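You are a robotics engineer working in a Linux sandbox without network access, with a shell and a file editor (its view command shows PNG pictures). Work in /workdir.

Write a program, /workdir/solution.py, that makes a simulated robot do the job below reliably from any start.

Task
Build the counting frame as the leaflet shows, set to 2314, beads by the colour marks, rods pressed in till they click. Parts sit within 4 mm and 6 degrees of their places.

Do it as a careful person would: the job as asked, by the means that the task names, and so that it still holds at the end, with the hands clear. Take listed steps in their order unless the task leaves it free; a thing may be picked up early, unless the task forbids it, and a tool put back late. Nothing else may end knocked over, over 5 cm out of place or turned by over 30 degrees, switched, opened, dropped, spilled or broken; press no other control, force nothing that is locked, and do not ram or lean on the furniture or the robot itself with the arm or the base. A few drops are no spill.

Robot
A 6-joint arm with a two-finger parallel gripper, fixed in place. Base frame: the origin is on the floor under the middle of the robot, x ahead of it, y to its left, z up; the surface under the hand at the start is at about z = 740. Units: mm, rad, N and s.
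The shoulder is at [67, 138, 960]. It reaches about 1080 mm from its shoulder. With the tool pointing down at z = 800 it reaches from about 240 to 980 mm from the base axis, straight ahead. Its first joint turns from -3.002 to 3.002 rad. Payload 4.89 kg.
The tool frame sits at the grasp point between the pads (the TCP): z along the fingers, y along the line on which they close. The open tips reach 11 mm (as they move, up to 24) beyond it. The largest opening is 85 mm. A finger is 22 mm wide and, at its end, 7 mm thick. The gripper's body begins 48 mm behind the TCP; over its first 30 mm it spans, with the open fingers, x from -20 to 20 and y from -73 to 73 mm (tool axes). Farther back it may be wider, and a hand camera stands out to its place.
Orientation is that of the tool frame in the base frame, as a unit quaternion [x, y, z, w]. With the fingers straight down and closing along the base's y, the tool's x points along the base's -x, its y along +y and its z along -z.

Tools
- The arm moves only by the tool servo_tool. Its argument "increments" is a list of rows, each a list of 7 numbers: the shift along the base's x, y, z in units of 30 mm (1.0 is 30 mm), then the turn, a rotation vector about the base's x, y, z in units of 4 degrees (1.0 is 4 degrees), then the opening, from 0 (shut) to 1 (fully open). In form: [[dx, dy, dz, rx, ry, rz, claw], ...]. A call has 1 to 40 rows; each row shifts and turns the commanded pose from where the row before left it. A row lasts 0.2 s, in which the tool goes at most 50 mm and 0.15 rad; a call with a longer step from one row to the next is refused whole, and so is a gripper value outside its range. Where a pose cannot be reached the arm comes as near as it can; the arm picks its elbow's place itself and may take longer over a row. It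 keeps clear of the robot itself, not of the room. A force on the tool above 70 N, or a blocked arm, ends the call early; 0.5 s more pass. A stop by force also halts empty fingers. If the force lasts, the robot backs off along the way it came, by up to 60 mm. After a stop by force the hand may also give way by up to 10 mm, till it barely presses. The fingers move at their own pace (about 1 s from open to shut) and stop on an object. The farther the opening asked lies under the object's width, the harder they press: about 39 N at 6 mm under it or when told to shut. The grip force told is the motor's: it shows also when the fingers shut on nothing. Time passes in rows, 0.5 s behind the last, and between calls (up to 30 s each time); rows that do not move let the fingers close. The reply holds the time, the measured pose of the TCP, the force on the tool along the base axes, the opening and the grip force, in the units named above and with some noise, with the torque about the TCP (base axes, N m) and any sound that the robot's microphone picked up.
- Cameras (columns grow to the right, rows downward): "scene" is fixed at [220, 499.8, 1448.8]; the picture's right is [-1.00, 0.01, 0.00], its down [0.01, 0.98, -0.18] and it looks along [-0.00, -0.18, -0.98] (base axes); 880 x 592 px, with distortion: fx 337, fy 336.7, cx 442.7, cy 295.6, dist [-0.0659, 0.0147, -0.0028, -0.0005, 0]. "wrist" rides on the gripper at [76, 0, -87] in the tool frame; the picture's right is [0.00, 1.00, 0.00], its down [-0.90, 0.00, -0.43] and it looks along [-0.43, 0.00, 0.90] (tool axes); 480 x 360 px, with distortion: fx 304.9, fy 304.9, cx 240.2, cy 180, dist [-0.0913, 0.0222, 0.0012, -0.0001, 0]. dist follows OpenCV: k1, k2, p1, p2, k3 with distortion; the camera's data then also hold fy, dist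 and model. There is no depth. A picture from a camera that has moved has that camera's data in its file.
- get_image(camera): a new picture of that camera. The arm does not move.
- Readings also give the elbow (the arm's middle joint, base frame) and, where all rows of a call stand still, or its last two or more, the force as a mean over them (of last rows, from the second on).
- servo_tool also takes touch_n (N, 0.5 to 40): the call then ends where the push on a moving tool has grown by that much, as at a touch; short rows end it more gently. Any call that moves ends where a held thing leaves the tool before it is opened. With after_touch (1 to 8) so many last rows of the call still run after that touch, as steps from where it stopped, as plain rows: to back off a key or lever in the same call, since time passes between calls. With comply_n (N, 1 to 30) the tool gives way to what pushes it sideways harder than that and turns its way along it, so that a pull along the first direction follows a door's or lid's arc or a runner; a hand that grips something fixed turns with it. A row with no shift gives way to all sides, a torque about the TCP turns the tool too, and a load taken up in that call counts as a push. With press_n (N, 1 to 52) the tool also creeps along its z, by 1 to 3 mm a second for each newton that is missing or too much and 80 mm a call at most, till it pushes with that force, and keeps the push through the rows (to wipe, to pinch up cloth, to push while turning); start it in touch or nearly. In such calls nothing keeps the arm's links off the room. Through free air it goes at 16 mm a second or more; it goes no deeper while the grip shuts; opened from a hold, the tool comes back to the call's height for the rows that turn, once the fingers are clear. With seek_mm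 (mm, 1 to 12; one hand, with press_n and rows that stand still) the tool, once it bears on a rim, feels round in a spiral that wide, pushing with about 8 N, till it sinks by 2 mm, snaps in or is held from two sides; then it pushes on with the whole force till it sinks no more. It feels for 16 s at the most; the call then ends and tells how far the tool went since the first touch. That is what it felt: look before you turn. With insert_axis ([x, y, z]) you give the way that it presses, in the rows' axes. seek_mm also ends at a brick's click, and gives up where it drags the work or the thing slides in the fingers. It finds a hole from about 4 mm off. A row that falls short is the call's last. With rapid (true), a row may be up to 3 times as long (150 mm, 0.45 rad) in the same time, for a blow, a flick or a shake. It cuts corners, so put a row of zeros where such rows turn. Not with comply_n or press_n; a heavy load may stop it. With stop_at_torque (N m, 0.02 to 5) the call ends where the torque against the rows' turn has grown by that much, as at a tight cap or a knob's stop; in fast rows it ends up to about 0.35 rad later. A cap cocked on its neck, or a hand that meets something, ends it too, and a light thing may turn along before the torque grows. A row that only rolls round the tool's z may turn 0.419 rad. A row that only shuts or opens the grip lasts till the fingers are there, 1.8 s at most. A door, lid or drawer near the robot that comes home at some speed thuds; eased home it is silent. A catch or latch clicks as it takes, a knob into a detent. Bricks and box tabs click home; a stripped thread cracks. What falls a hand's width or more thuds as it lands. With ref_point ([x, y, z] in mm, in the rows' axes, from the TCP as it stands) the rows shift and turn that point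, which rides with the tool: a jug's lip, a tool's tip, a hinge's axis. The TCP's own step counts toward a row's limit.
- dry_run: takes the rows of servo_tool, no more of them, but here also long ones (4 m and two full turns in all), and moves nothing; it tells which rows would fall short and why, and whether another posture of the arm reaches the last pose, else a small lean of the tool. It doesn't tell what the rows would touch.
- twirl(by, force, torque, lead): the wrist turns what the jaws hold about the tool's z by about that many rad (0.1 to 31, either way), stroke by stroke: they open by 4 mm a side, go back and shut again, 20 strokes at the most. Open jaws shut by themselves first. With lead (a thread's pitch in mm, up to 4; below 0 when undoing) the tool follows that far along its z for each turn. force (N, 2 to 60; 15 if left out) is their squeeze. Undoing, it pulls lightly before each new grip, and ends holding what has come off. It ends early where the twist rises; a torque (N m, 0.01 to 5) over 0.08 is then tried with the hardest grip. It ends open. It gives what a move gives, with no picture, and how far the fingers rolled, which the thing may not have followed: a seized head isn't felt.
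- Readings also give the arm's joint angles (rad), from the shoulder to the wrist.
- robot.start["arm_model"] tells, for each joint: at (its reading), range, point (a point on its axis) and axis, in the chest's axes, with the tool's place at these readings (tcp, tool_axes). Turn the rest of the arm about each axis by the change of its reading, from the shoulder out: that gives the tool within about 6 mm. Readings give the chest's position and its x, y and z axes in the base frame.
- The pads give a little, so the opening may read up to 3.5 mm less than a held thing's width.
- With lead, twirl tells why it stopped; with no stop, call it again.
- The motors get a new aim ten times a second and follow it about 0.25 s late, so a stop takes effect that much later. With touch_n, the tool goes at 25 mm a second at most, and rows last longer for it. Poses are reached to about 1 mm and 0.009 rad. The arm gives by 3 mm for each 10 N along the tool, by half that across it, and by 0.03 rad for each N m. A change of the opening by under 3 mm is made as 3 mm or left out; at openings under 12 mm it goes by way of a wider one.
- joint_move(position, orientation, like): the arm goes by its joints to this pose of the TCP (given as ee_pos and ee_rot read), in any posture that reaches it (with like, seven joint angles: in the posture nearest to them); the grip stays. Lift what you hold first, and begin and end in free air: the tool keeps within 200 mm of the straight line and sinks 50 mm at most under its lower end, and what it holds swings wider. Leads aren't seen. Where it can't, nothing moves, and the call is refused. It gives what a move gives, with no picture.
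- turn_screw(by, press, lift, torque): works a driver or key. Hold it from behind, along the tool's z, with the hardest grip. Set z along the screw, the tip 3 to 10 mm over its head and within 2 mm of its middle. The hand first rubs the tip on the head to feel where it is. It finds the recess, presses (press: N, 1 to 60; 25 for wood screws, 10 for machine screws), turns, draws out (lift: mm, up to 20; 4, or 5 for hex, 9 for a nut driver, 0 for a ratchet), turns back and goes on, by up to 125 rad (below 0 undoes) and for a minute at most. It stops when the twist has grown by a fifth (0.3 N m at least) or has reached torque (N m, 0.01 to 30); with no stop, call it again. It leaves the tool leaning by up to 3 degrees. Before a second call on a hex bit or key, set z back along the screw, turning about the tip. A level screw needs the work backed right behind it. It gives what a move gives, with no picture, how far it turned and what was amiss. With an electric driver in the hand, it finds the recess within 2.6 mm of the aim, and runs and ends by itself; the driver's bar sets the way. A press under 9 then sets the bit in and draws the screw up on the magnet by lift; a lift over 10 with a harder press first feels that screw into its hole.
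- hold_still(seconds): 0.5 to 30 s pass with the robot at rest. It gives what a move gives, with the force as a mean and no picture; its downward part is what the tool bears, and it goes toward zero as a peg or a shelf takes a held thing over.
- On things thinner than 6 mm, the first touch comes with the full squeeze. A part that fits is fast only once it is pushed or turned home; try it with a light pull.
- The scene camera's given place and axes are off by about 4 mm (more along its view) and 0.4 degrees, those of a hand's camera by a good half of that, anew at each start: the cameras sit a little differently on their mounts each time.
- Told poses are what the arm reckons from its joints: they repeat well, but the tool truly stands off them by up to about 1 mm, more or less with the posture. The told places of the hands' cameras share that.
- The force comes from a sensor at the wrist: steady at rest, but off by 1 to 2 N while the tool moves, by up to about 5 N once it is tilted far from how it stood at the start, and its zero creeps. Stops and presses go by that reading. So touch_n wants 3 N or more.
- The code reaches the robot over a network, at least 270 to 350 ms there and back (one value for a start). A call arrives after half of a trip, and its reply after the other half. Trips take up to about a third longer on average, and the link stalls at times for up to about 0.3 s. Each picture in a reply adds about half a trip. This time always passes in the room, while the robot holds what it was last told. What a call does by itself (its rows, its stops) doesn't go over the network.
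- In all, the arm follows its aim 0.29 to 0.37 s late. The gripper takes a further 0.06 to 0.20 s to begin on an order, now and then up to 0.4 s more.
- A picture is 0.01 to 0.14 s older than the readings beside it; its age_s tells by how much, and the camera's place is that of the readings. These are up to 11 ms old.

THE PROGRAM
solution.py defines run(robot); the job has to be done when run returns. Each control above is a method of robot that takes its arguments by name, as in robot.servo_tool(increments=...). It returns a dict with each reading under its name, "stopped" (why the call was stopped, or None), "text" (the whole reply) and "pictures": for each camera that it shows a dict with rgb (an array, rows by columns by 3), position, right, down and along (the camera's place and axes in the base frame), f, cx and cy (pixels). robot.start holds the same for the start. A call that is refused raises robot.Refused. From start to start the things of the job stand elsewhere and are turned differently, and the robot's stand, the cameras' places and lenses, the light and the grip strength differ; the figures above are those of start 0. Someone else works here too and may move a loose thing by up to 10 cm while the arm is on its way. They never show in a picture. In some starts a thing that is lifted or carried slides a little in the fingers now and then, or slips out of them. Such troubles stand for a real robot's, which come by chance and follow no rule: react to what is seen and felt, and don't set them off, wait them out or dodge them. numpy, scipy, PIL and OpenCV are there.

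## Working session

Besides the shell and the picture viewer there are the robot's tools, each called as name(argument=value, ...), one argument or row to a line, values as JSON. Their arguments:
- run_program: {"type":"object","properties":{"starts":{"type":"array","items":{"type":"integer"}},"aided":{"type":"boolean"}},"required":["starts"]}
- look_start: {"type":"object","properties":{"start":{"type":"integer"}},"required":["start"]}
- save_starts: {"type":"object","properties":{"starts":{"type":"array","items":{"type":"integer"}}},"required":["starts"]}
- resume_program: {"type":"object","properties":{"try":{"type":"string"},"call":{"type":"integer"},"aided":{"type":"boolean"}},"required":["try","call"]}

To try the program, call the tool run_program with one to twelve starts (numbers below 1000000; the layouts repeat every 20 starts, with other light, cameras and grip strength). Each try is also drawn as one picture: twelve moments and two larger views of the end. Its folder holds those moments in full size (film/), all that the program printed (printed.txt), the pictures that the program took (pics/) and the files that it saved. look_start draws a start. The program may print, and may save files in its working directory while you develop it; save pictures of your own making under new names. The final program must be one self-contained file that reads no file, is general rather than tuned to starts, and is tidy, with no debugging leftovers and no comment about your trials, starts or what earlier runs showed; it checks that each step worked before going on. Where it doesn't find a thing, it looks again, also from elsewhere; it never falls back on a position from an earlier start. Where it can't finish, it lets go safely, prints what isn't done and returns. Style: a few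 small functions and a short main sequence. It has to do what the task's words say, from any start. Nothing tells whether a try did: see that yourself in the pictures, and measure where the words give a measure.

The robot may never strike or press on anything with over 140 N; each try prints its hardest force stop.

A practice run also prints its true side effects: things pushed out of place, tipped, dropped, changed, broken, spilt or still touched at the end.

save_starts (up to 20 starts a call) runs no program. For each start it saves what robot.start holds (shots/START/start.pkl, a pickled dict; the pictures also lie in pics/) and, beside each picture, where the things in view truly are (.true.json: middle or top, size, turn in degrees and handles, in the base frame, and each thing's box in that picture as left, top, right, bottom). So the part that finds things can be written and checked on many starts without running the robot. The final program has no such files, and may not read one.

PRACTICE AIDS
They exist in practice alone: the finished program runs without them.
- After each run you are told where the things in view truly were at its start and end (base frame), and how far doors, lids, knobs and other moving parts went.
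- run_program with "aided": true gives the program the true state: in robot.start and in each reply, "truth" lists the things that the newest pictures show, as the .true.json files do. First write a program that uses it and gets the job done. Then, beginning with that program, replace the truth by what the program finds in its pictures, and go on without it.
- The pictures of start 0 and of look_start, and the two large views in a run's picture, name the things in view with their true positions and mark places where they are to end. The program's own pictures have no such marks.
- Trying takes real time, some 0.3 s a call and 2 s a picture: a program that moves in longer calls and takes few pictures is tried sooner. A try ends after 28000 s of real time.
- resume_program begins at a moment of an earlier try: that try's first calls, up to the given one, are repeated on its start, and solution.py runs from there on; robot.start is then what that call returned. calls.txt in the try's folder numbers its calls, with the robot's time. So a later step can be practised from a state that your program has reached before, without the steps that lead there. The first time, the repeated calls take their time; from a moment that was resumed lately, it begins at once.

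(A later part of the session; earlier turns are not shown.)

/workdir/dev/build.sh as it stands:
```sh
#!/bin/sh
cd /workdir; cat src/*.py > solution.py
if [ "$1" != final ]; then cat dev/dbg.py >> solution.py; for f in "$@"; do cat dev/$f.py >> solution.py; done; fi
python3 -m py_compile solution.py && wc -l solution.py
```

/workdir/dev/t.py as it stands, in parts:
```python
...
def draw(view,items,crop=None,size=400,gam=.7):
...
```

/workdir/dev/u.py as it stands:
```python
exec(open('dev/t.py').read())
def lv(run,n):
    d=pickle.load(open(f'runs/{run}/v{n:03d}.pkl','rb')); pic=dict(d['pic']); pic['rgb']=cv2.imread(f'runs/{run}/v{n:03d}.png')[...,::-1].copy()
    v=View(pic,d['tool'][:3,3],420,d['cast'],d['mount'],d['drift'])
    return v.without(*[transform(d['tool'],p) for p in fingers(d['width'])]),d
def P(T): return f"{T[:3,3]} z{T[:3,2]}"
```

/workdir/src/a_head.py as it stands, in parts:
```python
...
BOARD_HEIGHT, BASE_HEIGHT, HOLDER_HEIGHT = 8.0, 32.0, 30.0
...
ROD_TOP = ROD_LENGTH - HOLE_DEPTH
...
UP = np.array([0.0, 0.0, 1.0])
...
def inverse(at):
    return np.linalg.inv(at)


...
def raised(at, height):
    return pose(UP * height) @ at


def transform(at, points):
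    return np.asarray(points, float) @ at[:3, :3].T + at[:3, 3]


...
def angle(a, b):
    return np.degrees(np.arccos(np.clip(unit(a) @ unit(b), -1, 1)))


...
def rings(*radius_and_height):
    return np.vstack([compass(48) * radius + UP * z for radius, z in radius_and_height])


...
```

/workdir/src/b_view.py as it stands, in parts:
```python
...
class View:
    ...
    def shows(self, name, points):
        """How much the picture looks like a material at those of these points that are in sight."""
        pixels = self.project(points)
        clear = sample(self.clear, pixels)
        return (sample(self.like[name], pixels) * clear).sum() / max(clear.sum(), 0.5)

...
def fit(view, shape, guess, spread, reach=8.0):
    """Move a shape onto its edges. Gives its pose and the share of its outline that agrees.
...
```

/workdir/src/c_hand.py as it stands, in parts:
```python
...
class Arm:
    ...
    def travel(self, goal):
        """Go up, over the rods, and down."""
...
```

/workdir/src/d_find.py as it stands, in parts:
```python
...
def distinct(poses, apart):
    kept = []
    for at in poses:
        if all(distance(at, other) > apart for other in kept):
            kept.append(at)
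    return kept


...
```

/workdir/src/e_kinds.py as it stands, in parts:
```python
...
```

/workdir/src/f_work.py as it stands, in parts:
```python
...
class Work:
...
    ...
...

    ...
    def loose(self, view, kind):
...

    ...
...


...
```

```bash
            raise Retry("the fingers missed the part")
        self.kind, self.held = kind, held
        self.move(within_reach(raised(self.tool, 35)), 15)

    def release(self, kind):
        self.grip(kind.opening)
        self.move(backed(self.tool, APPROACH))

    def look(self, extent=420):
        picture = self.robot.get_image(camera="wrist")["pictures"]["wrist"]
        view = View(picture, self.tool[:3, 3], extent, self.cast, self.mount, self.drift)
        return view.without(*(transform(self.tool, part) for part in fingers(self.width)))

    def look_from(self, at, extent=420):
        if self.held is None:
            self.opening = FULL_OPENING
        self.travel(at)
        return self.look(extent)
E
cat > src/d_find.py <<'E'


# ---------------------------------------------------------------- finding things in a view

def disc(radius):
    size = 2 * int(radius / PLAN_STEP) + 1
    return cv2.getStructuringElement(cv2.MORPH_ELLIPSE, (size, size))


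def outlines(mask, gap):
    """The outer outlines in a mask, with gaps of this width bridged."""
    closed = cv2.morphologyEx(mask, cv2.MORPH_CLOSE, disc(gap / 2))
    return cv2.findContours(closed, cv2.RETR_EXTERNAL, cv2.CHAIN_APPROX_NONE)[0]


def patches(view, name, z, gap=0):
    """Each patch of a material at height z: its pose (x along it), its length and its width."""
    points, mask = view.plan(name, z)
    for outline in outlines(mask, gap):
        centre, (a, b), turn = cv2.minAreaRect(outline)
        at = pose(points[0, 0] + np.append(centre, 0) * PLAN_STEP, UP * (turn + 90 * (b > a)))
        yield at, (max(a, b) + 1) * PLAN_STEP, (min(a, b) + 1) * PLAN_STEP


def distinct(poses, apart):
    kept = []
    for at in poses:
        if all(distance(at, other) > apart for other in kept):
            kept.append(at)
    return kept


def find_frames(view):
    """Likely poses of the base, the best first, from pairs of its colour marks."""
    marks = [(x, at[:3, 3]) for colour, x in HOLES.items()
             for at, length, width in patches(view, colour, BASE_Z) if 25 < length < 75 and width < 45]
    scored = []
    for (x, p), (x2, p2) in itertools.combinations(marks, 2):
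        if x2 > x and abs(np.linalg.norm(p2 - p) - (x2 - x)) < 15:
            at = pose((p + p2) / 2, UP * heading(p2 - p)) @ pose((-(x + x2) / 2, -MARK_Y, 0))
            score = sum(view.shows(c, transform(at, box((h - 15, h, h + 15), (MARK_Y,), (0,))))
                        for c, h in HOLES.items())
            wood = view.shows("wood", transform(at, box((-120, -62, 0, 62, 120), (-12, 10, 30), (0,))))
            scored.append((score * wood, at))
    return distinct([at for score, at in sorted(scored, key=lambda s: -s[0]) if score > 0.8], 30)


def find_holders(view):
    for at, length, width in patches(view, "brown", BOARD_Z + HOLDER_HEIGHT, 16):
        if width > 70 and length < 150:
            guesses = [at @ pose(turn=UP * turn) for turn in (0, 20, -20, 45)]
            holder, share = max((best_fit(view, shape, guesses, (10, 10, 1, 0, 0, 10), 0.7, 14)
                                 for shape in (HOLDER_TOP, HOLDER)), key=lambda result: result[1])
            if share > 0.5:
                yield holder


def find_sticks(view, length, width):
    """Roughly where sticks of wood lie, the clearest first; on wood they show by their dark flanks."""
    along, across = np.meshgrid(np.arange(-view.extent, view.extent, 5.0),
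                                np.arange(-view.extent, view.extent, 1.0), indexing="ij")
    grid, half, scored = np.dstack([along, across, 0 * along]), width // 2, []
    for turn in range(0, 180, 3):
        at = pose((*view.middle[:2], BOARD_Z + 20), UP * turn)
        pixels = view.project(transform(at, grid))
        wood, dark, clear = (sample(im, pixels) for im in (view.like["wood"], view.like["hole"], view.clear))
        dark = cv2.blur(dark, (1, 3))
        flank, core = cv2.dilate(dark, np.ones((1, 5))), cv2.blur(dark, (half, 1))
        sides = [np.maximum(4 * (np.roll(flank, side * (half + 1), 1) - core),
                            1 - np.roll(wood, side * (half + 4), 1)) for side in (-1, 1)]
        evidence = cv2.blur(wood * clear, (width - 3, 1)) * np.clip(np.minimum(*sides), 0, 1)
        score = cv2.blur(evidence, (1, length // 5))
        scored.append((score.max(), at @ pose(grid.reshape(-1, 3)[score.argmax()])))
    return [at for score, at in sorted(scored, key=lambda s: -s[0]) if score > 0.55]


def count_beads(view, frame, colour):
    """How many beads are on a rod, by how high their colour reaches behind it."""
    hole = transform(frame, (HOLES[colour], 0, 0))
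    behind = pose(hole, UP * heading(hole - view.camera[:3, 3]))
    tops = [transform(behind, box((10,), (-9, 9), (BEAD_HEIGHT * n,))) for n in range(1, 6)]
    return sum(view.shows(colour, top) > 0.5 for top in tops)


def clutter(view):
    """Points on whatever shows on the table; broad things are taken to be tall as well."""
    points, mask = view.plan("thing", BOARD_Z + BEAD_HEIGHT)
    low, broad = (cv2.morphologyEx(mask, cv2.MORPH_OPEN, disc(r)) > 0 for r in (3, 30))
    return np.vstack([points[low][::3], points[broad][::7] + UP * 50])
E
rm src/e_grasp.py
cat > src/e_kinds.py <<'E'


# ---------------------------------------------------------------- the kinds of parts

def pinch(foot, width, skew):
    """The tool pitched by skew, with its fingertips as near to a place on a surface as they can go."""
    edge = np.clip(11 * np.tan(np.radians(skew)), -11, 11)
    lift = 1.5 + (11 - abs(edge)) * abs(np.sin(np.radians(skew)))
    return foot @ hand(UP * lift, 0, skew) @ pose((-edge, 0, -tip_depth(width)))


class Kind:
    """A sort of part, with the ways to find it in a view and to take it.

    Its width lies between the pads, which come to it with opening. spread is how far it may lie from
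    where it was found; enough is the share of its outline that has to show in the fingers.
    A grasp is the part's pose with its x the way that the hand faces, the tool's pose, and a cost."""

    @property
    def hull(self):
        return self.shape[0][0]

    def refit(self, view, guess):
        return fit(view, self.shape, guess, self.spread)

    def room(self, at):
        """A convex point set a little larger than the part."""
        return transform(at, self.hull + 3 * np.sign(self.hull))


class StandingRod(Kind):
    shape, width, opening, enough = ROD, 10, 30.0, 0.2
    spread = (1.5, 1.5, 0.3, 0.3, 0.1, 0)

    def find(self, view, frame):
        leans = [np.eye(4)] + [pose(turn=4.5 * way) for way in compass(8)]
        stretches = [box((0,), (0,), (z, z + 4, z + 8)) for z in (-38, 0, 52)]
        for holder in find_holders(view):
            for slot in box((-26, 26), (-26, 26), (-SLOT_DEPTH,)):
                guesses = [holder @ pose(slot) @ lean @ pose(UP * ROD_LENGTH / 2) for lean in leans]
                wooden = [at for at in guesses
                          if all(view.shows("wood", transform(at, s)) > 0.5 for s in stretches)]
                rod, share = best_fit(view, ROD, wooden, (1, 1, 1, 0.5, 0.5, 0), 0.4, 4)
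                if share > 0.4:
                    yield rod

    def grasps(self, rod):
        for yaw, skew in itertools.product(range(0, 360, 15), range(0, 16, 3)):
            part = rod @ pose(turn=UP * yaw)
            yield part, part @ hand(UP * (ROD_LENGTH / 2 - 24), 0, skew), 0.2 * skew


class LyingRod(Kind):
    shape, length, width, opening, enough = ROD, 130, 10, 30.0, 0.2
    spread = (0.3, 5, 8, 3, 0.1, 0)

    def find(self, view, frame):
        for at, length, width in patches(view.without(transform(frame, BASE_BLOCK)), "wood", BOARD_Z + 5):
            if 100 < length < 160 and width < 20:
                rod, share = self.refit(view, at @ pose(turn=(0, 90, 0)))
                if share > 0.5:
                    yield rod

    def grasps(self, rod):
        """By one end and aslant, so that the hand can stand it up by leaning the other way."""
        for turn in (0, 180):
            flat = pose(rod[:3, 3], UP * (heading(rod[:3, 2]) + turn))
            yield flat @ pose(turn=(0, 90, 0)), pinch(flat @ pose((50, 0, -5)), self.width, -45), 0


class Bead(Kind):
    width, opening, enough = 37, 52.0, 0.6
    spread = (5, 5, 5, 8, 8, 0)

    def __init__(self, colour):
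        self.colour = colour
        self.shape = [(rings((15, -9), (18.85, -5), (18.85, 5), (15, 9)), colour), (rings((6, 7.5)), "bore")]

    def find(self, view, frame):
        view = view.without(*(transform(frame, mark) for mark, _ in MARKS))
        points, mask = view.plan(self.colour, BOARD_Z + BEAD_HEIGHT / 2)
        filled = cv2.drawContours(np.zeros_like(mask), outlines(mask, 5), -1, 1, cv2.FILLED)
        depth = cv2.GaussianBlur(cv2.distanceTransform(filled, cv2.DIST_L2, 5), (0, 0), 1) * PLAN_STEP
        peaks = (depth == cv2.dilate(depth, disc(14))) & (depth > 6) & (depth < 30)
        for flat in distinct([pose(point) for point in points[peaks]], 14):
            guesses = [flat] + [flat @ pose(UP * 10, 90 * way) for way in compass(8)]
            bead, share = best_fit(view, self.shape, guesses, (10, 10, 8, 12, 12, 0), 0.8)
            if share > 0.62 and TABLE_Z - 10 < bead[2, 3] < BASE_Z + 35:
                yield self.at_rest(view, bead)

    def refit(self, view, guess):
        bead, share = super().refit(view, guess)
        return self.at_rest(view, bead), share

    def at_rest(self, view, bead):
        """Move a bead along the line of sight onto what it lies on, as gloss makes it seem lower."""
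        if angle(bead[:3, 2], UP) < 6:
            bead = pose(bead[:3, 3], UP * (heading(bead[:3, 1]) - 90))
        gaps = np.array([TABLE_Z, BOARD_Z, BASE_Z]) - transform(bead, self.hull)[:, 2].min()
        sight = view.camera[:3, 3] - bead[:3, 3]
        return pose(sight / sight[2] * next((gap for gap in gaps if -2 < gap < 10), 0)) @ bead

    def grasps(self, bead):
        tilt, slope = angle(bead[:3, 2], UP), heading(bead[:3, 2])
        sides = [(slope, tilt), (slope + 180, -tilt)] if tilt > 6 else [(yaw, 0) for yaw in range(0, 360, 15)]
        for yaw, lean in sides:
            part = pose(bead[:3, 3], UP * yaw) @ pose(turn=(0, lean, 0))
            if tilt > 55:
                yield part, within_reach(backed(hand(bead[:3, 3], yaw), 15)), 0
                continue
            for skew in range(-45, 46, 5):
                tool = pinch(part @ pose(-UP * BEAD_HEIGHT / 2), self.width, skew)
                yield part, tool, 0.2 * abs(skew) + 6 * (abs(skew) > MOST_SKEW)


class Bar(Kind):
    shape, length, width, opening, enough = [(box((-112, 112), (-12, 12), (-9, 9)), "wood")], 224, 24, 44.0, 0.6
    spread = (5, 5, 2, 0, 1, 2)

    def find(self, view, frame):
        view = view.without(transform(frame, BASE_BLOCK))
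        for at, length, width in patches(view, "wood", BOARD_Z + BAR_HEIGHT / 2):
            if 190 < length < 270 and 15 < width < 50:
                bar, share = fit(view, self.shape, at, (10, 10, 3, 0, 2, 5))
                if share > 0.6:
                    yield bar

    def grasps(self, bar):
        """Off its middle, so that the camera sees its near end."""
        for part in (bar, bar @ pose(turn=UP * 180)):
            yield part, pinch(part @ pose((-40, 0, -BAR_HEIGHT / 2)), self.width, 0), 0


STANDING_ROD, LYING_ROD, BAR = StandingRod(), LyingRod(), Bar()
BEADS = {colour: Bead(colour) for colour in COUNTS}
E
cat > src/f_work.py <<'E'


# ---------------------------------------------------------------- knowing the table

class Work:
    """What is known of the frame and of the loose parts, and the ways to look for them."""

    def __init__(self, arm):
        self.arm, self.frame = arm, None
        self.stacks = {}                        # the number of beads on each rod that is in
        self.leads = defaultdict(list)          # where loose parts of each kind were last seen
        self.failed = []                        # grasps that did not work

    @property
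    def facing(self):
        return heading(self.frame[:3, 1])

    def at(self, x, y, z, turn=0.0):
        """A pose at a place in the frame's axes, facing the base's front, or turned from that."""
        return self.frame @ pose((x, y, z), UP * (90 + turn))

    def place_of(self, at):
        return transform(inverse(self.frame), at[:3, 3])

    def nearby(self, poses):
        return [at for at in poses if np.all(abs(self.place_of(at)[:2] - (0, -110)) < (560, 300))]

    def view_from(self, x, y, z):
        return self.arm.look_from(self.at(x, y, z) @ hand())

    def columns(self):
        """The rods that are in and the beads on them, as convex point sets."""
        solids = []
        for colour, count in self.stacks.items():
            for radius, height in [(7, ROD_TOP)] + [(21, BEAD_HEIGHT * count)] * (count > 0):
                column = rings(*((radius, z) for z in np.linspace(0, height, 12)))
                solids.append(transform(self.at(HOLES[colour], 0, 0), column))
        return solids

    def obstacles(self, view, solids=()):
        """Points on what the hand has to keep clear of, the leaflets behind the work included."""
        solids = [*solids, *self.columns()]
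        base = box(range(-135, 136, 10), range(-47, 48, 10), (0,))
        behind = box(range(-600, 601, 20), (210,), range(0, 201, 20))
        return np.vstack([clutter(view.without(transform(self.frame, BASE_BLOCK), *self.columns())),
                          transform(self.frame, base), transform(self.frame, behind), *solids])

    def track_frame(self, view):
        frame, share = fit(view.without(*self.columns()), BASE, self.frame, (4, 4, 0.1, 0, 0, 1))
        if share > 0.55:
            self.frame = frame
        return share > 0.55

    def find_frame(self, views):
        """Find the base in these views or by looking round from high up; gives a view from above it."""
        pivot = np.append(self.arm.tool[:2, 3], BASE_Z + 450)
        around = (self.arm.look_from(backed(hand(pivot, heading(pivot) + turn, 25), -120), 800)
                  for turn in (0, -60, 60, -120, 120))
        known = self.frame
        for view in itertools.chain(views, around):
            for self.frame in find_frames(view)[:2]:
                above = self.view_from(0, -20, 200)
                for self.frame in find_frames(above)[:1]:
                    if self.track_frame(above) and self.track_frame(above):
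                        return above
        self.frame = known
        raise GiveUp("the base is nowhere to be seen")

    def calibrate(self):
        arm, views, offsets = self.arm, [], []
        for *spot, pitch in ((0, 0, 170, 0, 0), (0, -40, 110, 0, 20), (0, 0, 90, 90, 0),
                             (0, 0, 80, 0, 0), (0, 0, 90, -90, 0), (0, 30, 120, 0, -20)):
            arm.move(within_reach(self.at(*spot) @ hand(pitch=pitch)))
            views.append(arm.look())
            offsets.append(views[-1].told[:3, 3] - transform(arm.tool, CAMERA_IN_TOOL))
        arm.mount, frame = fit_mount(views, self.frame)
        arm.drift = np.mean(offsets, axis=0)
        self.frame = pose(-arm.drift) @ frame

    def loose(self, view, kind):
        return distinct(self.nearby(kind.find(view.without(*self.columns()), self.frame)), 15)

    def survey(self, spots):
        views = [self.view_from(x, y, 300) for x, y in spots]
        self.leads.clear()
        for kind in (STANDING_ROD, *BEADS.values(), BAR):
            parts = distinct([at for view in views for at in self.loose(view, kind)], 22)
            self.leads[kind] = sorted(parts, key=lambda at: np.linalg.norm(at[:2, 3]))

    def locate(self, kind):
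        """Find a part of this kind and look at it from above: gives it, its like, and the view."""
        for spots in ((), *SURVEYS):
            if spots:
                self.survey(spots)
            leads = self.leads[kind]
            for _ in range(12):
                if not leads:
                    break
                lead = leads.pop(0)
                x, y, _ = self.place_of(lead)
                view = self.view_from(x, y - 25, 190)
                parts = sorted(self.loose(view, kind), key=lambda at: distance(at, lead))
                if parts:
                    leads[:] = distinct([parts[0]] + leads, 22)
                    if np.linalg.norm((parts[0] - lead)[:2, 3]) < 40:
                        return parts[0], parts[1:], view
        raise Lost("the part is nowhere to be seen")

    def sticks(self, view, kind):
        """Roughly where a rod or the bar has fallen; what stands is left out, and the base's front."""
        standing = [*self.loose(view, STANDING_ROD), *self.leads[STANDING_ROD]]
        front = transform(self.frame, box((-137, 137), (-50, -42), (-BASE_HEIGHT, 0)))
        view = view.without(front, *self.columns(), *map(STANDING_ROD.room, standing))
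        return self.nearby(find_sticks(view, kind.length, kind.width))


# ---------------------------------------------------------------- handling parts

def crowding(tool, opening, obstacles, load=None):
    """How far obstacles reach into the room that the hand needs on its way down to a pose."""
    x, y, z = transform(inverse(tool), obstacles).T
    tip = tip_depth(opening)
    rooms = [(-11, 11, opening / 2 + 8, tip, 8), (-13, 13, opening / 2 + 26, tip - 34, 6),
             (-20, 20, 73, -48, 10), (-50, 100, 45, -66, 10)]
    if load is not None:
        rooms.append((load[:, 0].min(), *load.max(0), 25))
    gaps = [np.max([back - x, x - front, abs(y) - wide, z - deep], axis=0).min(initial=99) - margin
            for back, front, wide, deep, margin in rooms]
    return -np.minimum(gaps, 0).sum()


def choose_grasp(work, grasps, opening, obstacles):
    """The cheapest grasp that is in reach and has room; those that failed are tried last."""
    def usable(tool):
        return (reachable(tool) and reachable(backed(tool, APPROACH))
                and abs(wrapped(yaw_of(tool) - heading(tool[:3, 3]))) < 150
                and transform(tool, CAMERA_IN_TOOL)[2] > BOARD_Z + 45)

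    def cost(tool):
        failures = sum(distance(tool, at) < 25 and abs(tool[:3, 1] @ at[:3, 1]) > 0.8 for at in work.failed)
        turn = abs(wrapped(yaw_of(tool) - work.facing))
        return crowding(tool, opening, obstacles) + 0.02 * turn + 12 * failures

    grasps = [(own + cost(tool), part, tool) for part, tool, own in grasps if usable(tool)]
    if not grasps:
        raise Retry("the part is out of reach")
    return min(grasps, key=lambda grasp: grasp[0])[1:]


def fetch(work, kind):
    """Take a part, after a last look at it from close by."""
    arm = work.arm
    part, others, view = work.locate(kind)
    obstacles = work.obstacles(view.without(kind.room(part)), [transform(at, kind.hull) for at in others])
    obstacles = obstacles[obstacles[:, 2] > transform(part, kind.hull)[:, 2].min() + 4]
    part, tool = choose_grasp(work, kind.grasps(part), kind.opening, obstacles)
    held = inverse(tool) @ part
    arm.opening = kind.opening
    arm.travel(backed(tool, APPROACH))
    seen, share = kind.refit(arm.look(), part)
    tried = any(distance(tool, at) < 25 for at in work.failed)
    work.failed.append(tool)
    if share < 0.4 or np.linalg.norm((seen - part)[:2, 3]) > 8:
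        raise Retry("the part has moved")
    left = arm.feel(seen @ inverse(held), 5, 5)
    if left > (7 if tried else 3):
        arm.move(backed(arm.tool, APPROACH))
        raise Retry("something is in the fingers' way")
    if left > 2:
        arm.move(backed(arm.tool, 3))
    arm.take(kind, held)
    work.failed.clear()
    work.leads[kind].pop(0)


def put_down(work):
    """Lay the held part as flat as it will go on a free place in front of the base."""
    arm, kind = work.arm, work.arm.kind
    view = work.view_from(0, -90, 260)
    obstacles = work.obstacles(view.without(transform(arm.tool, arm.load)))
    level = min((hand(yaw=work.facing - 90, pitch=pitch) for pitch in range(-45, 31, 5)),
                key=lambda tool: np.ptp(transform(tool @ arm.held, kind.hull)[:, 2]))
    foot = np.append((level @ arm.held)[:2, 3], transform(level, arm.load)[:, 2].min())
    spots = transform(work.frame, box(range(-240, 241, 15), range(-140, -74, 5), (-BASE_HEIGHT,)))
    tool = min((placed(level, spot - foot) for spot in spots), key=lambda at:
               crowding(at, kind.opening, obstacles, arm.load) + 0.02 * distance(at, work.at(60, -120, 0)))
    arm.travel(raised(tool, 60))
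    arm.feel(raised(tool, -12), 3)
    arm.move(raised(arm.tool, 2))
    work.leads[LYING_ROD if kind is STANDING_ROD else kind].insert(0, tool @ arm.held)
    arm.release(kind)


def take_stick(work, kind, stick, view):
    """Feel down astride a fallen rod or bar, whose height is not known, and take it."""
    arm, opening = work.arm, kind.width + 14
    on_base = np.all(abs(work.place_of(stick)[:2]) < BASE_BLOCK.max(0)[:2])
    flat = placed(stick, (*stick[:2, 3], BASE_Z if on_base else BOARD_Z))
    grasps = [(raised(part, 5), pinch(part @ pose((x, 0, 0)), kind.width, 0), 0.1 * abs(x))
              for part in (flat, flat @ pose(turn=UP * 180)) for x in (-45, -25, 0, 25, 45)]
    outline = transform(stick, box((-kind.length / 2, kind.length / 2), (-opening / 2, opening / 2), (0,)))
    obstacles = work.obstacles(view.without(outline), map(STANDING_ROD.room, work.loose(view, STANDING_ROD)))
    part, tool = choose_grasp(work, grasps, opening, obstacles[obstacles[:, 2] > flat[2, 3] + 4])
    work.failed.append(tool)
    arm.opening = opening
    arm.travel(raised(tool, 90))
    arm.feel(raised(tool, -BOARD_HEIGHT - 3))
    arm.move(raised(arm.tool, 2))
    arm.take(kind, inverse(tool) @ part @ pose(turn=(0, 90 * (kind is LYING_ROD), 0)))
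    work.failed.clear()


def rescue(work, kind):
    """Look for a rod or the bar that has fallen, and lay it where it can be taken properly."""
    for x, y in itertools.chain(*SURVEYS):
        if work.arm.held is not None:
            break
        sticks = work.sticks(work.view_from(x, y, 300), kind)
        for _ in range(2):
            if sticks:
                yaw = work.facing + (heading(sticks[0][:3, 0]) - work.facing + 90) % 180 - 90
                view = work.arm.look_from(hand(raised(sticks[0], 200)[:3, 3], yaw), 160)
                sticks = work.sticks(view, kind)
        if sticks:
            take_stick(work, kind, sticks[0], view)
    if work.arm.held is not None:
        put_down(work)


def measure(work, x, y, z, turn=0.0):
    """Hold the part at a place by the frame, and measure how it sits in the fingers."""
    arm, kind = work.arm, work.arm.kind
    slides = [(0, 0), (6, 0), (12, 0), (18, 0), (0, 6), (0, -6), (0, 20), (0, -20)]
    for shift in (0, 0, 10, -10, 0):
        view = arm.look_from(work.at(x, y + shift, z, turn) @ inverse(arm.held))
        shape = [(transform(arm.held, points), name) for points, name in kind.shape]
        guesses = [arm.tool @ pose(UP * slide, (0, swing, 0)) for slide, swing in slides]
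        tool, share = best_fit(view, shape, guesses, (2, 0.5, 4, 0.7, 5, 0.5), 0.8)
        before = arm.load
        if share > kind.enough:
            arm.held = inverse(arm.tool) @ tool @ arm.held
        if not work.track_frame(view.without(transform(arm.tool @ arm.held, kind.hull))):
            work.find_frame([view])
        elif share > kind.enough and np.abs(arm.load - before).max() < 2.5:
            return
    put_down(work)
    raise Retry("the part cannot be made out in the fingers")


def lower(arm, goal, gap, short, force):
    """Feel the held part down from gap above its goal to within short of it, trying beside a rim."""
    for x, y in ((0, 0), (1.5, 0), (-1.5, 0), (0, 1.5), (0, -1.5), (3, 0), (-3, 0)):
        tool = goal @ pose((x, y, 0)) @ inverse(arm.held)
        arm.settle(raised(tool, gap))
        if arm.feel(tool, 3) < short or arm.feel(tool, 1.5, force) < short:
            return
    arm.move(raised(tool, gap + 15))
    raise Retry("the part does not go in")


def tap(work, x, height, force):
    """Press down on the frame with shut fingers; gives the height that was met, if any."""
    arm, met = work.arm, None
    tool = backed(work.at(x, 0, height, -90) @ hand(), tip_depth(0))
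    arm.opening = 0.0
    arm.travel(raised(tool, 30))
    arm.settle(raised(tool, 22))
    if arm.feel(raised(tool, -6), 2) > 1.5:
        arm.press(force)
        met = work.place_of(arm.tool)[2] - tip_depth(0)
    arm.move(raised(tool, 30))
    return met
E
cat > src/g_job.py <<'E'


# ---------------------------------------------------------------- the steps

def find_base(work):
    arm = work.arm
    views = [View(picture, arm.tool[:3, 3], 800) for picture in arm.robot.start["pictures"].values()]
    arm.cast = work.find_frame(views).cast
    work.calibrate()


def measure_rod(work, x):
    """See the rod's tip against a colour mark, then touch the base to learn how far off it is."""
    arm, tip = work.arm, -UP * ROD_LENGTH / 2
    sight = transform(inverse(arm.held), CAMERA_IN_TOOL) - tip
    measure(work, x, MARK_Y + 30 * sight[0] / sight[2], 30 + ROD_LENGTH / 2)
    tool = work.at(x, MARK_Y / 2, ROD_LENGTH / 2) @ inverse(arm.held)
    arm.move(raised(tool, 25))
    arm.feel(raised(tool, -15), 2.5)
    sight = transform(arm.held, tip) - CAMERA_IN_TOOL
    gap = work.place_of(arm.tool @ arm.held @ pose(tip))[2]
    arm.held = pose(-sight * gap / (arm.tool[2, :3] @ sight)) @ arm.held
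    arm.move(raised(arm.tool, 12))


def insert_rod(work, x):
    arm = work.arm
    if arm.held is None:
        fetch(work, LYING_ROD if work.leads[LYING_ROD] else STANDING_ROD)
    measure_rod(work, x)
    lower(arm, work.at(x, 0, ROD_TOP - ROD_LENGTH / 2 - 3), HOLE_DEPTH + 9, 12, 13)
    arm.press(16)
    arm.release(arm.kind)


def set_rod(work, colour):
    """Stand a rod in its hole and press it in till it clicks."""
    arm, x = work.arm, HOLES[colour]
    arm.clicked = False
    with suppress(Lost):
        insert_rod(work, x)
    for force in (20, 30, 5):
        if not arm.clicked and (height := tap(work, x, ROD_TOP, force)) is None:
            persevere(rescue, work, LYING_ROD)
            raise Retry("the rod is not in its hole")
    if not arm.clicked and height > ROD_TOP + 1:
        raise GiveUp("the rod does not click in")
    work.stacks[colour] = 0


def thread_bead(work, colour):
    arm, x, turn = work.arm, HOLES[colour], 90 * np.sign(HOLES[colour])
    if arm.held is None:
        fetch(work, BEADS[colour])
    if angle(arm.held[:3, 2], -UP) > MOST_SKEW + 5 or arm.width < arm.kind.width - 4:
        put_down(work)
        raise Retry("the bead sat crooked in the fingers")
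    measure(work, x, -85, ROD_TOP + 38, turn)
    height = max(ROD_TOP - 57, BEAD_HEIGHT * (work.stacks[colour] + 0.5) + 3)
    lower(arm, work.at(x, 0, height, turn), ROD_TOP + 15 - height, ROD_TOP - 15 - height, 9)
    arm.grip(arm.kind.opening)


def count_stack(work, colour):
    view = work.view_from(HOLES[colour] / 2, -55, 185)
    if not work.track_frame(view):
        work.find_frame([view])
        raise Retry("the base has moved")
    work.stacks[colour] = count_beads(view, work.frame, colour)


def add_bead(work, colour, number):
    """Thread a bead, and see that the rod then carries this many."""
    if work.stacks[colour] < number:
        try:
            thread_bead(work, colour)
        except Lost:
            work.leads[BEADS[colour]].insert(0, pose((*work.arm.tool[:2, 3], BOARD_Z)))
        persevere(count_stack, work, colour)
    if work.stacks[colour] < number:
        raise Retry("the bead is not on its rod")


def fit_bar(work):
    arm = work.arm
    if arm.held is None:
        fetch(work, BAR)
    turn = 90 * np.sign(wrapped(yaw_of(arm.tool) - work.facing))
    measure(work, 0, -110, ROD_TOP + 38, turn)
    lower(arm, work.at(0, 0, BAR_TOP - BAR_HEIGHT / 2 - 2, turn), BAR_HOLE_DEPTH + 8, 6, 9)
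    arm.release(BAR)


def set_bar(work):
    """Put the bar on the rods, and feel that both its ends are down."""
    with suppress(Lost):
        fit_bar(work)
    heights = [tap(work, x, BAR_TOP, 6) for x in (-78, 78)]
    if any(height is None or abs(height - BAR_TOP) > 3 for height in heights):
        persevere(rescue, work, BAR)
        raise Retry("the bar is not down on the rods")


def withdraw(work):
    """Leave the hand empty, and clear of the work."""
    if work.arm.held is not None:
        with suppress(Retry):
            put_down(work)
    if work.frame is not None:
        with suppress(Retry):
            work.arm.travel(work.at(0, -140, 260) @ hand())


def run(robot):
    work = Work(Arm(robot))
    steps = [("finding the base", find_base)]
    steps += [(f"the {colour} rod", set_rod, colour) for colour in HOLES]
    steps += [(f"{colour} bead {n}", add_bead, colour, n)
              for colour, count in COUNTS.items() for n in range(1, count + 1)]
    steps += [("the top bar", set_bar)]
    for done, (_, step, *arguments) in enumerate(steps):
        try:
            persevere(step, work, *arguments)
        except (GiveUp, robot.Refused) as reason:
            print(f"Stopped: {reason}. Not done: {', '.join(name for name, *_ in steps[done:])}.")
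            break
    withdraw(work)
E
cat > dev/dbg.py <<'E'


# ======== development logging (not part of the final program)
import pickle, traceback, time as _time
np.set_printoptions(precision=2, suppress=True, linewidth=200)
_LOG = open("log.txt", "w"); _S = {"n": 0, "o": None, "calls": 0, "ev": []}
def _log(*a): print(f"[{_S['calls']} {_S['o']['clock'] if _S['o'] else 0:.0f}]", *a, file=_LOG, flush=True)
def _rv(T): return Rotation.from_matrix(T[:3, :3]).as_rotvec(degrees=True)
def _p(T): return "None" if T is None else f"{T[:3, 3]} {_rv(T)}"
def _name(k): return getattr(k, "colour", type(k).__name__) if isinstance(k, Kind) else k
def _args(a): return [_name(x) for x in a if isinstance(x, (str, int, Kind))]
_SKIP = ('clock','ee_pos','ee_rot','force','wrist_torque','width','grip_force','joint angles','elbow','chest position','chest axes',"joints allow a turn about the tool's z of",'mean force')
class _Robot:
    def __init__(s, r): s.r = r; s.start = r.start; _S["o"] = r.start
    def __getattr__(s, n): return getattr(s.r, n)
    def servo_tool(s, **k):
        o = s.r.servo_tool(**k); _S["o"] = o; _S["calls"] += 1
        extra = [l for l in o['text'].split('\n') if l.split(':')[0] not in _SKIP]
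        big = np.linalg.norm(o["force"]) > 8 and "press_n" not in k and "touch_n" not in k
        if extra or len(k) > 1 or big or o["stopped"]: _log("   servo", {a: b for a, b in k.items() if a != "increments"}, np.array(o["ee_pos"]), "F", o["force"], "w", o["width"], "stopped" if o["stopped"] else "", str(extra)[:110])
        if "thud" in o["text"] and "touch_n" not in k and k["increments"][0][6] == 0: _S["ev"].append(f"thud@{_S['calls']}")
        if "left the tool" in o["text"]: _S["ev"].append(f"SLIP@{_S['calls']}")
        if "out of reach" in o["text"]: _S["ev"].append(f"reach@{_S['calls']}")
        if big: _S["ev"].append(f"F{np.linalg.norm(o['force']):.0f}@{_S['calls']}")
        return o
    def get_image(s, **k):
        _S["calls"] += 1; _S["pic"] = s.r.get_image(**k); return _S["pic"]
_look = Arm.look
def look(self, *a):
    v = _look(self, *a); _S["n"] += 1
    pic = dict(_S["pic"]["pictures"]["wrist"]); del pic["rgb"]
    cv2.imwrite(f"v{_S['calls']:03d}.png", _S["pic"]["pictures"]["wrist"]["rgb"][..., ::-1])
    pickle.dump(dict(pic=pic, tool=self.tool, width=self.width, cast=self.cast, mount=self.mount, drift=self.drift, held=self.held, frame=_S["work"].frame, stacks=dict(_S["work"].stacks), truth=_S["pic"].get("truth"), extent=v.extent, leads={_name(k): list(l) for k, l in _S["work"].leads.items()}), open(f"v{_S['calls']:03d}.pkl", "wb"))
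    return v
Arm.look = look
def _wrap(owner, name, show=lambda r, *a: ""):
    f = getattr(owner, name) if owner else globals()[name]
    def g(*a, **k):
        try: r = f(*a, **k)
        except (Retry, GiveUp) as e:
            _log(name, _args(a), "RAISED", repr(e))
            if owner is None and name in _STEPS: _S["ev"].append(f"{name}{''.join(map(str, _args(a)))}@{_S['calls']}:{str(e)[4:28]}")
            raise
        _log(name, _args(a), show(r, *a)); return r
    setattr(owner, name, g) if owner else globals().__setitem__(name, g)
_STEPS = ("set_rod", "add_bead", "set_bar", "find_base", "rescue")
for _n in _STEPS: _wrap(None, _n)
def _uv(w, at): return tuple(w.place_of(at).round().astype(int).tolist())
_wrap(None, "tap", lambda r, *a: r)
_wrap(None, "fit_mount", lambda r, *a: f"{_p(r[0])} {_p(r[1])}")
_wrap(None, "count_stack", lambda r, w, c: w.stacks[c])
_wrap(None, "choose_grasp", lambda r, w, g, o, obs: f"part {_uv(w, r[0])} tilt {angle(r[0][:3,2], UP):.0f} yaw {wrapped(yaw_of(r[1]) - w.facing):.0f} held {_p(inverse(r[1]) @ r[0] @ pose(turn=(0,180,0)))} crowd {crowding(r[1], o, obs):.1f}")
_wrap(Work, "survey", lambda r, w, *a: {_name(k): [_uv(w, p) for p in v] for k, v in w.leads.items()})
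_wrap(Work, "sticks", lambda r, w, *a: [(_uv(w, p), round(wrapped(heading(p[:3, 0]) - w.facing))) for p in distinct(r, 30)[:3]])
_wrap(None, "fetch", lambda r, w, *a: w.arm.width)
_wrap(None, "take_stick", lambda r, w, *a: w.arm.width)
_wrap(Work, "find_frame", lambda r, w, *a: _p(w.frame))
_wrap(None, "put_down", lambda r, w: _uv(w, w.arm.tool))
_wrap(None, "measure", lambda r, w, *a: f"held {_p(w.arm.held @ pose(turn=(0,180,0)))} frame {_p(w.frame)}")
_wrap(None, "measure_rod", lambda r, w, *a: f"held {_p(w.arm.held @ pose(turn=(0,180,0)))}")
_wrap(Arm, "settle", lambda r, a, g: f"err {(a.tool - g)[:3, 3]} {angle(a.tool[:3,2], g[:3,2]):.2f} load {np.abs(transform(a.tool, a.load) - transform(g, a.load))[:, :2].max():.2f}")
_wrap(Arm, "feel", lambda r, a, g, *_: f"left {r:.1f} err {(a.tool - g)[:3, 3]}")
_fit = fit
def fit(*a, **k):
    r = _fit(*a, **k); c = [f.name for f in traceback.extract_stack(limit=4)]
    if c[2] == "track_frame" or c[1] == "measure" or ("fetch" in c and c[2] == "refit"): _log("   fit", c[2], f"share {r[1]:.2f} moved", _p(inverse(a[2]) @ r[0]))
    return r
_init = Work.__init__
def _winit(self, *a): _init(self, *a); _S["work"] = self
Work.__init__ = _winit
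_run = run
def run(robot):
    try: _run(_Robot(robot))
    except Exception: print(traceback.format_exc()[-700:])
    print("calls", _S["calls"], "t", _S["o"]["clock"], "events", " ".join(_S["ev"])[:900])
E
dev/build.sh; python3 -m pyflakes solution.py 2>/dev/null | head; awk 'length>112' src/*.py
```

```text
1176 solution.py
```

```bash
cd /workdir; python3 - <<'E'
s=open('src/f_work.py').read()
s=s.replace("    arm.travel(raised(tool, 90))\n","    arm.travel(raised(tool, BASE_HEIGHT + ROD_TOP + 30))\n")
open('src/f_work.py','w').write(s)
E
cat > dev/t13.py <<'E'
exec(open('dev/u.py').read())
import re
def mk(d):
    w=Work(None); w.frame=d['frame']; w.stacks=d['stacks']; return w
def one(s):
    out=[]; run=f'010_start{s}'
    log=open(f'runs/{run}/log.txt').read()
    rd=[int(m) for m in re.findall(r'\[(\d+) \d+\] DROP rod',log)]; bd=[int(m) for m in re.findall(r'\[(\d+) \d+\] DROP bar',log)]
    ns=sorted(int(f[-7:-4]) for f in glob.glob(f'runs/{run}/v*.png'))
    jobs=[(n,LYING_ROD) for n in [17,19,21]+[n for n in ns if n>rd[0]][:3]]+[(n,BAR) for n in [17,19,21]+[[n for n in ns if n>b][0] for b in bd]]
    for n,kind in jobs:
        v,d=lv(run,n); w=mk(d); t0=time.time()
        st=distinct(w.sticks(v,kind),60)[:3]
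        name='wooden rod' if kind is LYING_ROD else 'top bar'
        rods=[t for t in d['truth'] if t['name']==name and (kind is BAR or 20<t['tilt']<160)]
        res=[]
        for at in st:
            cam=v.camera[:3,3]; e=(99,99)
            for t in rods:
                c=np.array(t['centre']); p=cam+(c-cam)*(768-cam[2])/(c[2]-cam[2]); q=transform(inverse(at),p)
                if np.hypot(q[0]/5,q[1])<np.hypot(e[0]/5,e[1]): e=q[:2]
            res.append(f"({e[0]:.0f},{e[1]:.0f})" if abs(e[1])<7 and abs(e[0])<70 else f"FALSE{w.place_of(at)[:2].round()}")
        out.append(f"{n}{name[-3:]}{len(rods)}:"+''.join(res))
    return f"{s} "+' '.join(out)+f" {time.time()-t0:.1f}s"
if __name__=='__main__':
    from multiprocessing import Pool
    cv2.setNumThreads(1)
    for l in Pool(2).map(one,(1,3,4,5,7,8,11,12,13,16,18)): print(l)
E
timeout 550 python3 dev/t13.py
```

```text
1 17rod0: 19rod0: 21rod0: 56rod1:(-4,0) 58rod1:(-1,1) 60rod1:(-2,1) 17bar1:(-38,1) 19bar1:(-3,1) 21bar1:(34,0) 1.0s
3 17rod0: 19rod0: 21rod0: 53rod1:(-3,1) 55rod1:(-2,2)FALSE[-364.  148.] 57rod1:(27,2) 17bar1:(-42,-0) 19bar1:(-4,0) 21bar1:(35,2) 102bar1:(-3,1) 121bar1:(-4,2) 136bar1:(0,3) 1.1s
4 17rod0: 19rod0: 21rod0: 56rod1:(-2,-0) 58rod1:(-4,-0) 60rod1: 17bar1:(-32,-1) 19bar1:(-5,-1) 21bar1:(29,1) 1.0s
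5 17rod0: 19rod0: 21rod0: 34rod1:(-6,1) 36rod1:(-6,-1)FALSE[-364.  145.] 38rod1: 17bar1:(-32,1) 19bar1:(-3,1) 21bar1:(34,0) 103bar1:(-2,-0) 122bar1:(-0,1) 141bar1:(2,-0) 1.0s
7 17rod0: 19rod0:FALSE[-261.  126.]FALSE[-306.  171.] 21rod0: 52rod1:(-7,0) 54rod1:(-16,1)FALSE[-364.  148.] 56rod1: 17bar1:(-32,-0) 19bar1:(-3,0) 21bar1:(29,1) 102bar1:(-0,1) 115bar1:(-1,1) 1.0s
8 17rod0: 19rod0: 21rod0: 33rod0: 35rod0:FALSE[-364.  149.] 37rod0: 17bar1:(-37,2) 19bar1:(-2,0) 21bar1:(33,1) 105bar1:(-1,1) 1.0s
11 17rod0: 19rod0: 21rod0: 34rod1:(-4,1) 36rod1:(-5,-0) 38rod1:(7,0) 17bar1:(-31,1) 19bar1:(-4,1) 21bar1:(35,1) 1.1s
12 17rod0: 19rod0: 21rod0: 36rod1:(-31,1) 38rod1:FALSE[-364.  146.](-6,-1) 40rod1: 17bar1:(-32,1) 19bar1:(-3,2) 21bar1:(35,2) 0.9s
13 17rod0: 19rod0:FALSE[-260.  126.]FALSE[-304.  173.] 21rod0: 36rod0: 38rod0: 40rod0: 17bar1:(-32,1) 19bar1:(-3,0) 21bar1:(34,1) 1.0s
16 17rod0: 19rod0:FALSE[-252.  114.] 21rod0: 55rod0: 57rod0: 59rod0: 17bar1:(-32,1) 19bar1:(-3,0) 21bar1:(35,0) 105bar1:(-2,1) 124bar1:FALSE[-6. -1.] 1.3s
18 17rod0: 19rod0: 21rod0: 34rod1:(-2,0) 36rod1:FALSE[-363.  145.](20,0) 38rod1: 17bar1:(-42,-1) 19bar1:(-4,-1) 21bar1:(33,1) 0.9s
```

```bash
cd /workdir; cat > dev/t14.py <<'E'
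exec(open('dev/u.py').read())
def mk(d):
    w=Work(None); w.frame=d['frame']; w.stacks=d['stacks']; return w
def one(s):
    out=[]; run=f'010_start{s}'
    ns=sorted(int(f[-7:-4]) for f in glob.glob(f'runs/{run}/v*.png'))
    for n in ns[-3:]+[17]:
        v,d=lv(run,n); w=mk(d); t0=time.time()
        T=[t for t in d['truth'] if t['name']=='counting bead']
        seen=set(); r=[]
        for c,k in BEADS.items():
            for b in w.loose(v,k):
                i=int(np.argmin([np.linalg.norm(np.array(t['centre'])-b[:3,3]) for t in T])); seen.add(i); t=T[i]
                e=b[:3,3]-t['centre']; ti=angle(b[:3,2],UP); tt=min(t['tilt'],180-t['tilt'])
                if np.linalg.norm(e[:2])>5 or abs(min(ti,180-ti)-tt)>8 or tt>30: r.append(f"{c[0]}{e.round().astype(int)}t{ti:.0f}/{tt}")
        rods=w.loose(v,STANDING_ROD)
        out.append(f"{n}: {len(seen)}/{len(T)} rods {[round(angle(x[:3,2],UP)) for x in rods]} "+' '.join(r))
    return f"{s} "+' | '.join(out)+f" {time.time()-t0:.1f}s"
if __name__=='__main__':
    from multiprocessing import Pool
    cv2.setNumThreads(1)
    for l in Pool(2).map(one,(1,3,4,5,7,8,11,12,13,16,18)): print(l)
E
timeout 550 python3 dev/t14.py; dev/build.sh drop
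```

```text
1 218: 4/10 rods [0] r[-165  144    0]t48/0 b[-104   44    2]t61/0 | 220: 9/10 rods [4] y[ 2 -2 -6]t10/0 y[-3  5 -8]t0/0 | 222: 6/10 rods []  | 17: 4/10 rods [0, 0, 0, 1]  1.0s
3 192: 2/10 rods [0, 5] r[-159  140   10]t67/0 b[-103   46    2]t61/0 | 194: 7/10 rods [0] y[ 3 -4 -5]t15/0 y[-1  6 -8]t0/0 | 196: 6/10 rods [] y[ 4 -5 -7]t16/0 g[-5 -2  8]t0/0 | 17: 4/10 rods [0, 0, 0, 1]  0.9s
4 222: 4/10 rods [0] r[-2  0 -7]t89/90 r[-167  145    0]t45/0 b[-12   9  16]t55/0 b[-44  99  -7]t62/90 | 224: 9/10 rods [0] r[-5  4 -8]t56/90 g[  6   0 -13]t0/0 b[ 2 -1 -6]t8/0 | 226: 8/10 rods [] g[  0   7 -17]t0/0 b[  2  -5 -13]t6/0 | 17: 4/10 rods [0, 0, 0, 1]  1.0s
5 195: 4/10 rods [] r[-162  137   10]t65/0 y[  9 -10 -19]t83/90 b[0 0 3]t14/0 | 197: 8/10 rods [] y[ 0  0 -7]t90/90 b[-1  0  2]t10/0 b[-2  2 -6]t9/0 | 199: 6/10 rods [] y[-2  3 -7]t82/90 | 17: 4/10 rods [0, 0, 0, 1]  0.9s
7 186: 4/10 rods [] r[-1 -1  2]t9/0 r[-160  137   10]t59/0 y[  7  -6 -17]t9/0 | 188: 7/10 rods []  | 190: 6/10 rods [] y[  4  -4 -11]t0/0 y[-3  4 -4]t19/0 b[-4  3  8]t0/0 | 17: 4/10 rods [0, 0, 0, 1]  0.9s
8 214: 3/10 rods [0] r[-161  136   10]t60/0 b[-105   42    2]t62/0 | 216: 8/10 rods [0] y[ 2 -2 -7]t100/90 | 218: 7/10 rods [] y[-2  1 -7]t93/90 | 17: 4/10 rods [0, 0, 0, 1]  0.9s
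11 212: 5/10 rods [] r[0 0 3]t11/0 r[-164  144    1]t51/0 y[ 5  0 -7]t83/90 b[1 1 3]t10/0 b[-104   44    2]t60/0 | 214: 8/10 rods [] y[ 2  2 -7]t97/90 | 216: 7/10 rods [] y[0 1 4]t17/0 y[-1  4 -7]t96/90 b[ -9   8 -23]t11/0 | 17: 4/10 rods [0, 0, 0, 1]  0.9s
12 220: 5/10 rods [0] r[-161  139   10]t62/0 y[  8  -5 -19]t0/0 b[-1  3  3]t109/46 b[-105   44    2]t60/0 | 222: 8/10 rods [] g[-15   3  12]t0/0 b[ 3  2 -7]t41/46 | 224: 8/10 rods [] y[-3  5 -4]t16/0 b[1 1 1]t40/46 | 17: 4/10 rods [0, 0, 0, 1]  0.9s
13 219: 4/10 rods [] r[0 0 2]t9/0 r[-80 185  10]t62/0 b[-26  91   2]t62/0 | 221: 8/10 rods [] y[ 1 -3 -7]t99/90 y[-5  5 -8]t0/0 b[ 0  0 -6]t8/0 | 223: 6/10 rods []  | 17: 4/10 rods [0, 0, 0, 1]  0.9s
16 201: 4/10 rods [6, 0] r[-163  138   10]t66/0 b[ 2 -2 -7]t93/90 b[0 1 2]t9/0 | 203: 8/10 rods [0] r[ 2 -3  4]t15/0 b[-2  1 -7]t97/90 | 205: 7/10 rods [] b[-3  2 -7]t88/90 | 17: 4/10 rods [0, 0, 0, 1]  0.9s
18 226: 4/10 rods [0] r[0 0 2]t8/0 r[-163  146    0]t48/0 b[-106   45    2]t109/0 | 228: 8/10 rods [0] g[-17   1  13]t0/0 b[-2  2 -6]t9/0 | 230: 6/10 rods [] y[0 0 4]t18/0 g[-7 -3 10]t7/0 | 17: 4/10 rods [0, 0, 0, 1] y[ 1  1 -6]t8/0 1.0s
1202 solution.py
```

```bash
cd /workdir; cat > dev/t15.py <<'E'
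exec(open('dev/u.py').read())
ims=[]
for s,n in ((1,218),(13,219)):
    v,d=lv(f'010_start{s}',n); w=Work(None); w.frame=d['frame']; w.stacks=d['stacks']
    items=[(k.shape,b) for k in BEADS.values() for b in w.loose(v,k)]
    for (sh,b) in items: print(s,sh[0][1],w.place_of(b).round(),round(angle(b[:3,2],UP)),round(fit(v,sh,b,(10,10,8,12,12,0))[1],2), round(float(v.shows(sh[0][1],transform(b,rings((13,8),(13,-8))))),2))
    ims.append(cv2.resize(draw(v,items),None,fx=1.6,fy=1.6))
cv2.imwrite('dev/a.png',np.hstack(ims))
E
python3 dev/t15.py
```

```text
1 red [-214. -113.  -23.] 0 1.0 1.0
1 red [-489.  -79.  -23.] 48 0.68 0.66
1 yellow [-271.  -65.  -23.] 0 1.0 1.0
1 blue [-19. -78. -23.] 0 0.91 1.0
1 blue [-188.  -70.  -23.] 0 1.0 1.0
1 blue [-375. -107.  -21.] 61 0.7 0.19
13 red [-292. -154.  -21.] 9 1.0 1.0
13 red [-479.  -79.  -13.] 62 0.75 0.45
13 yellow [-270.  -64.  -23.] 0 1.0 1.0
13 blue [ 30. -65. -23.] 0 0.86 1.0
13 blue [-192.  -73.  -23.] 0 1.0 1.0
13 blue [-375. -108.  -21.] 62 0.67 0.14
```

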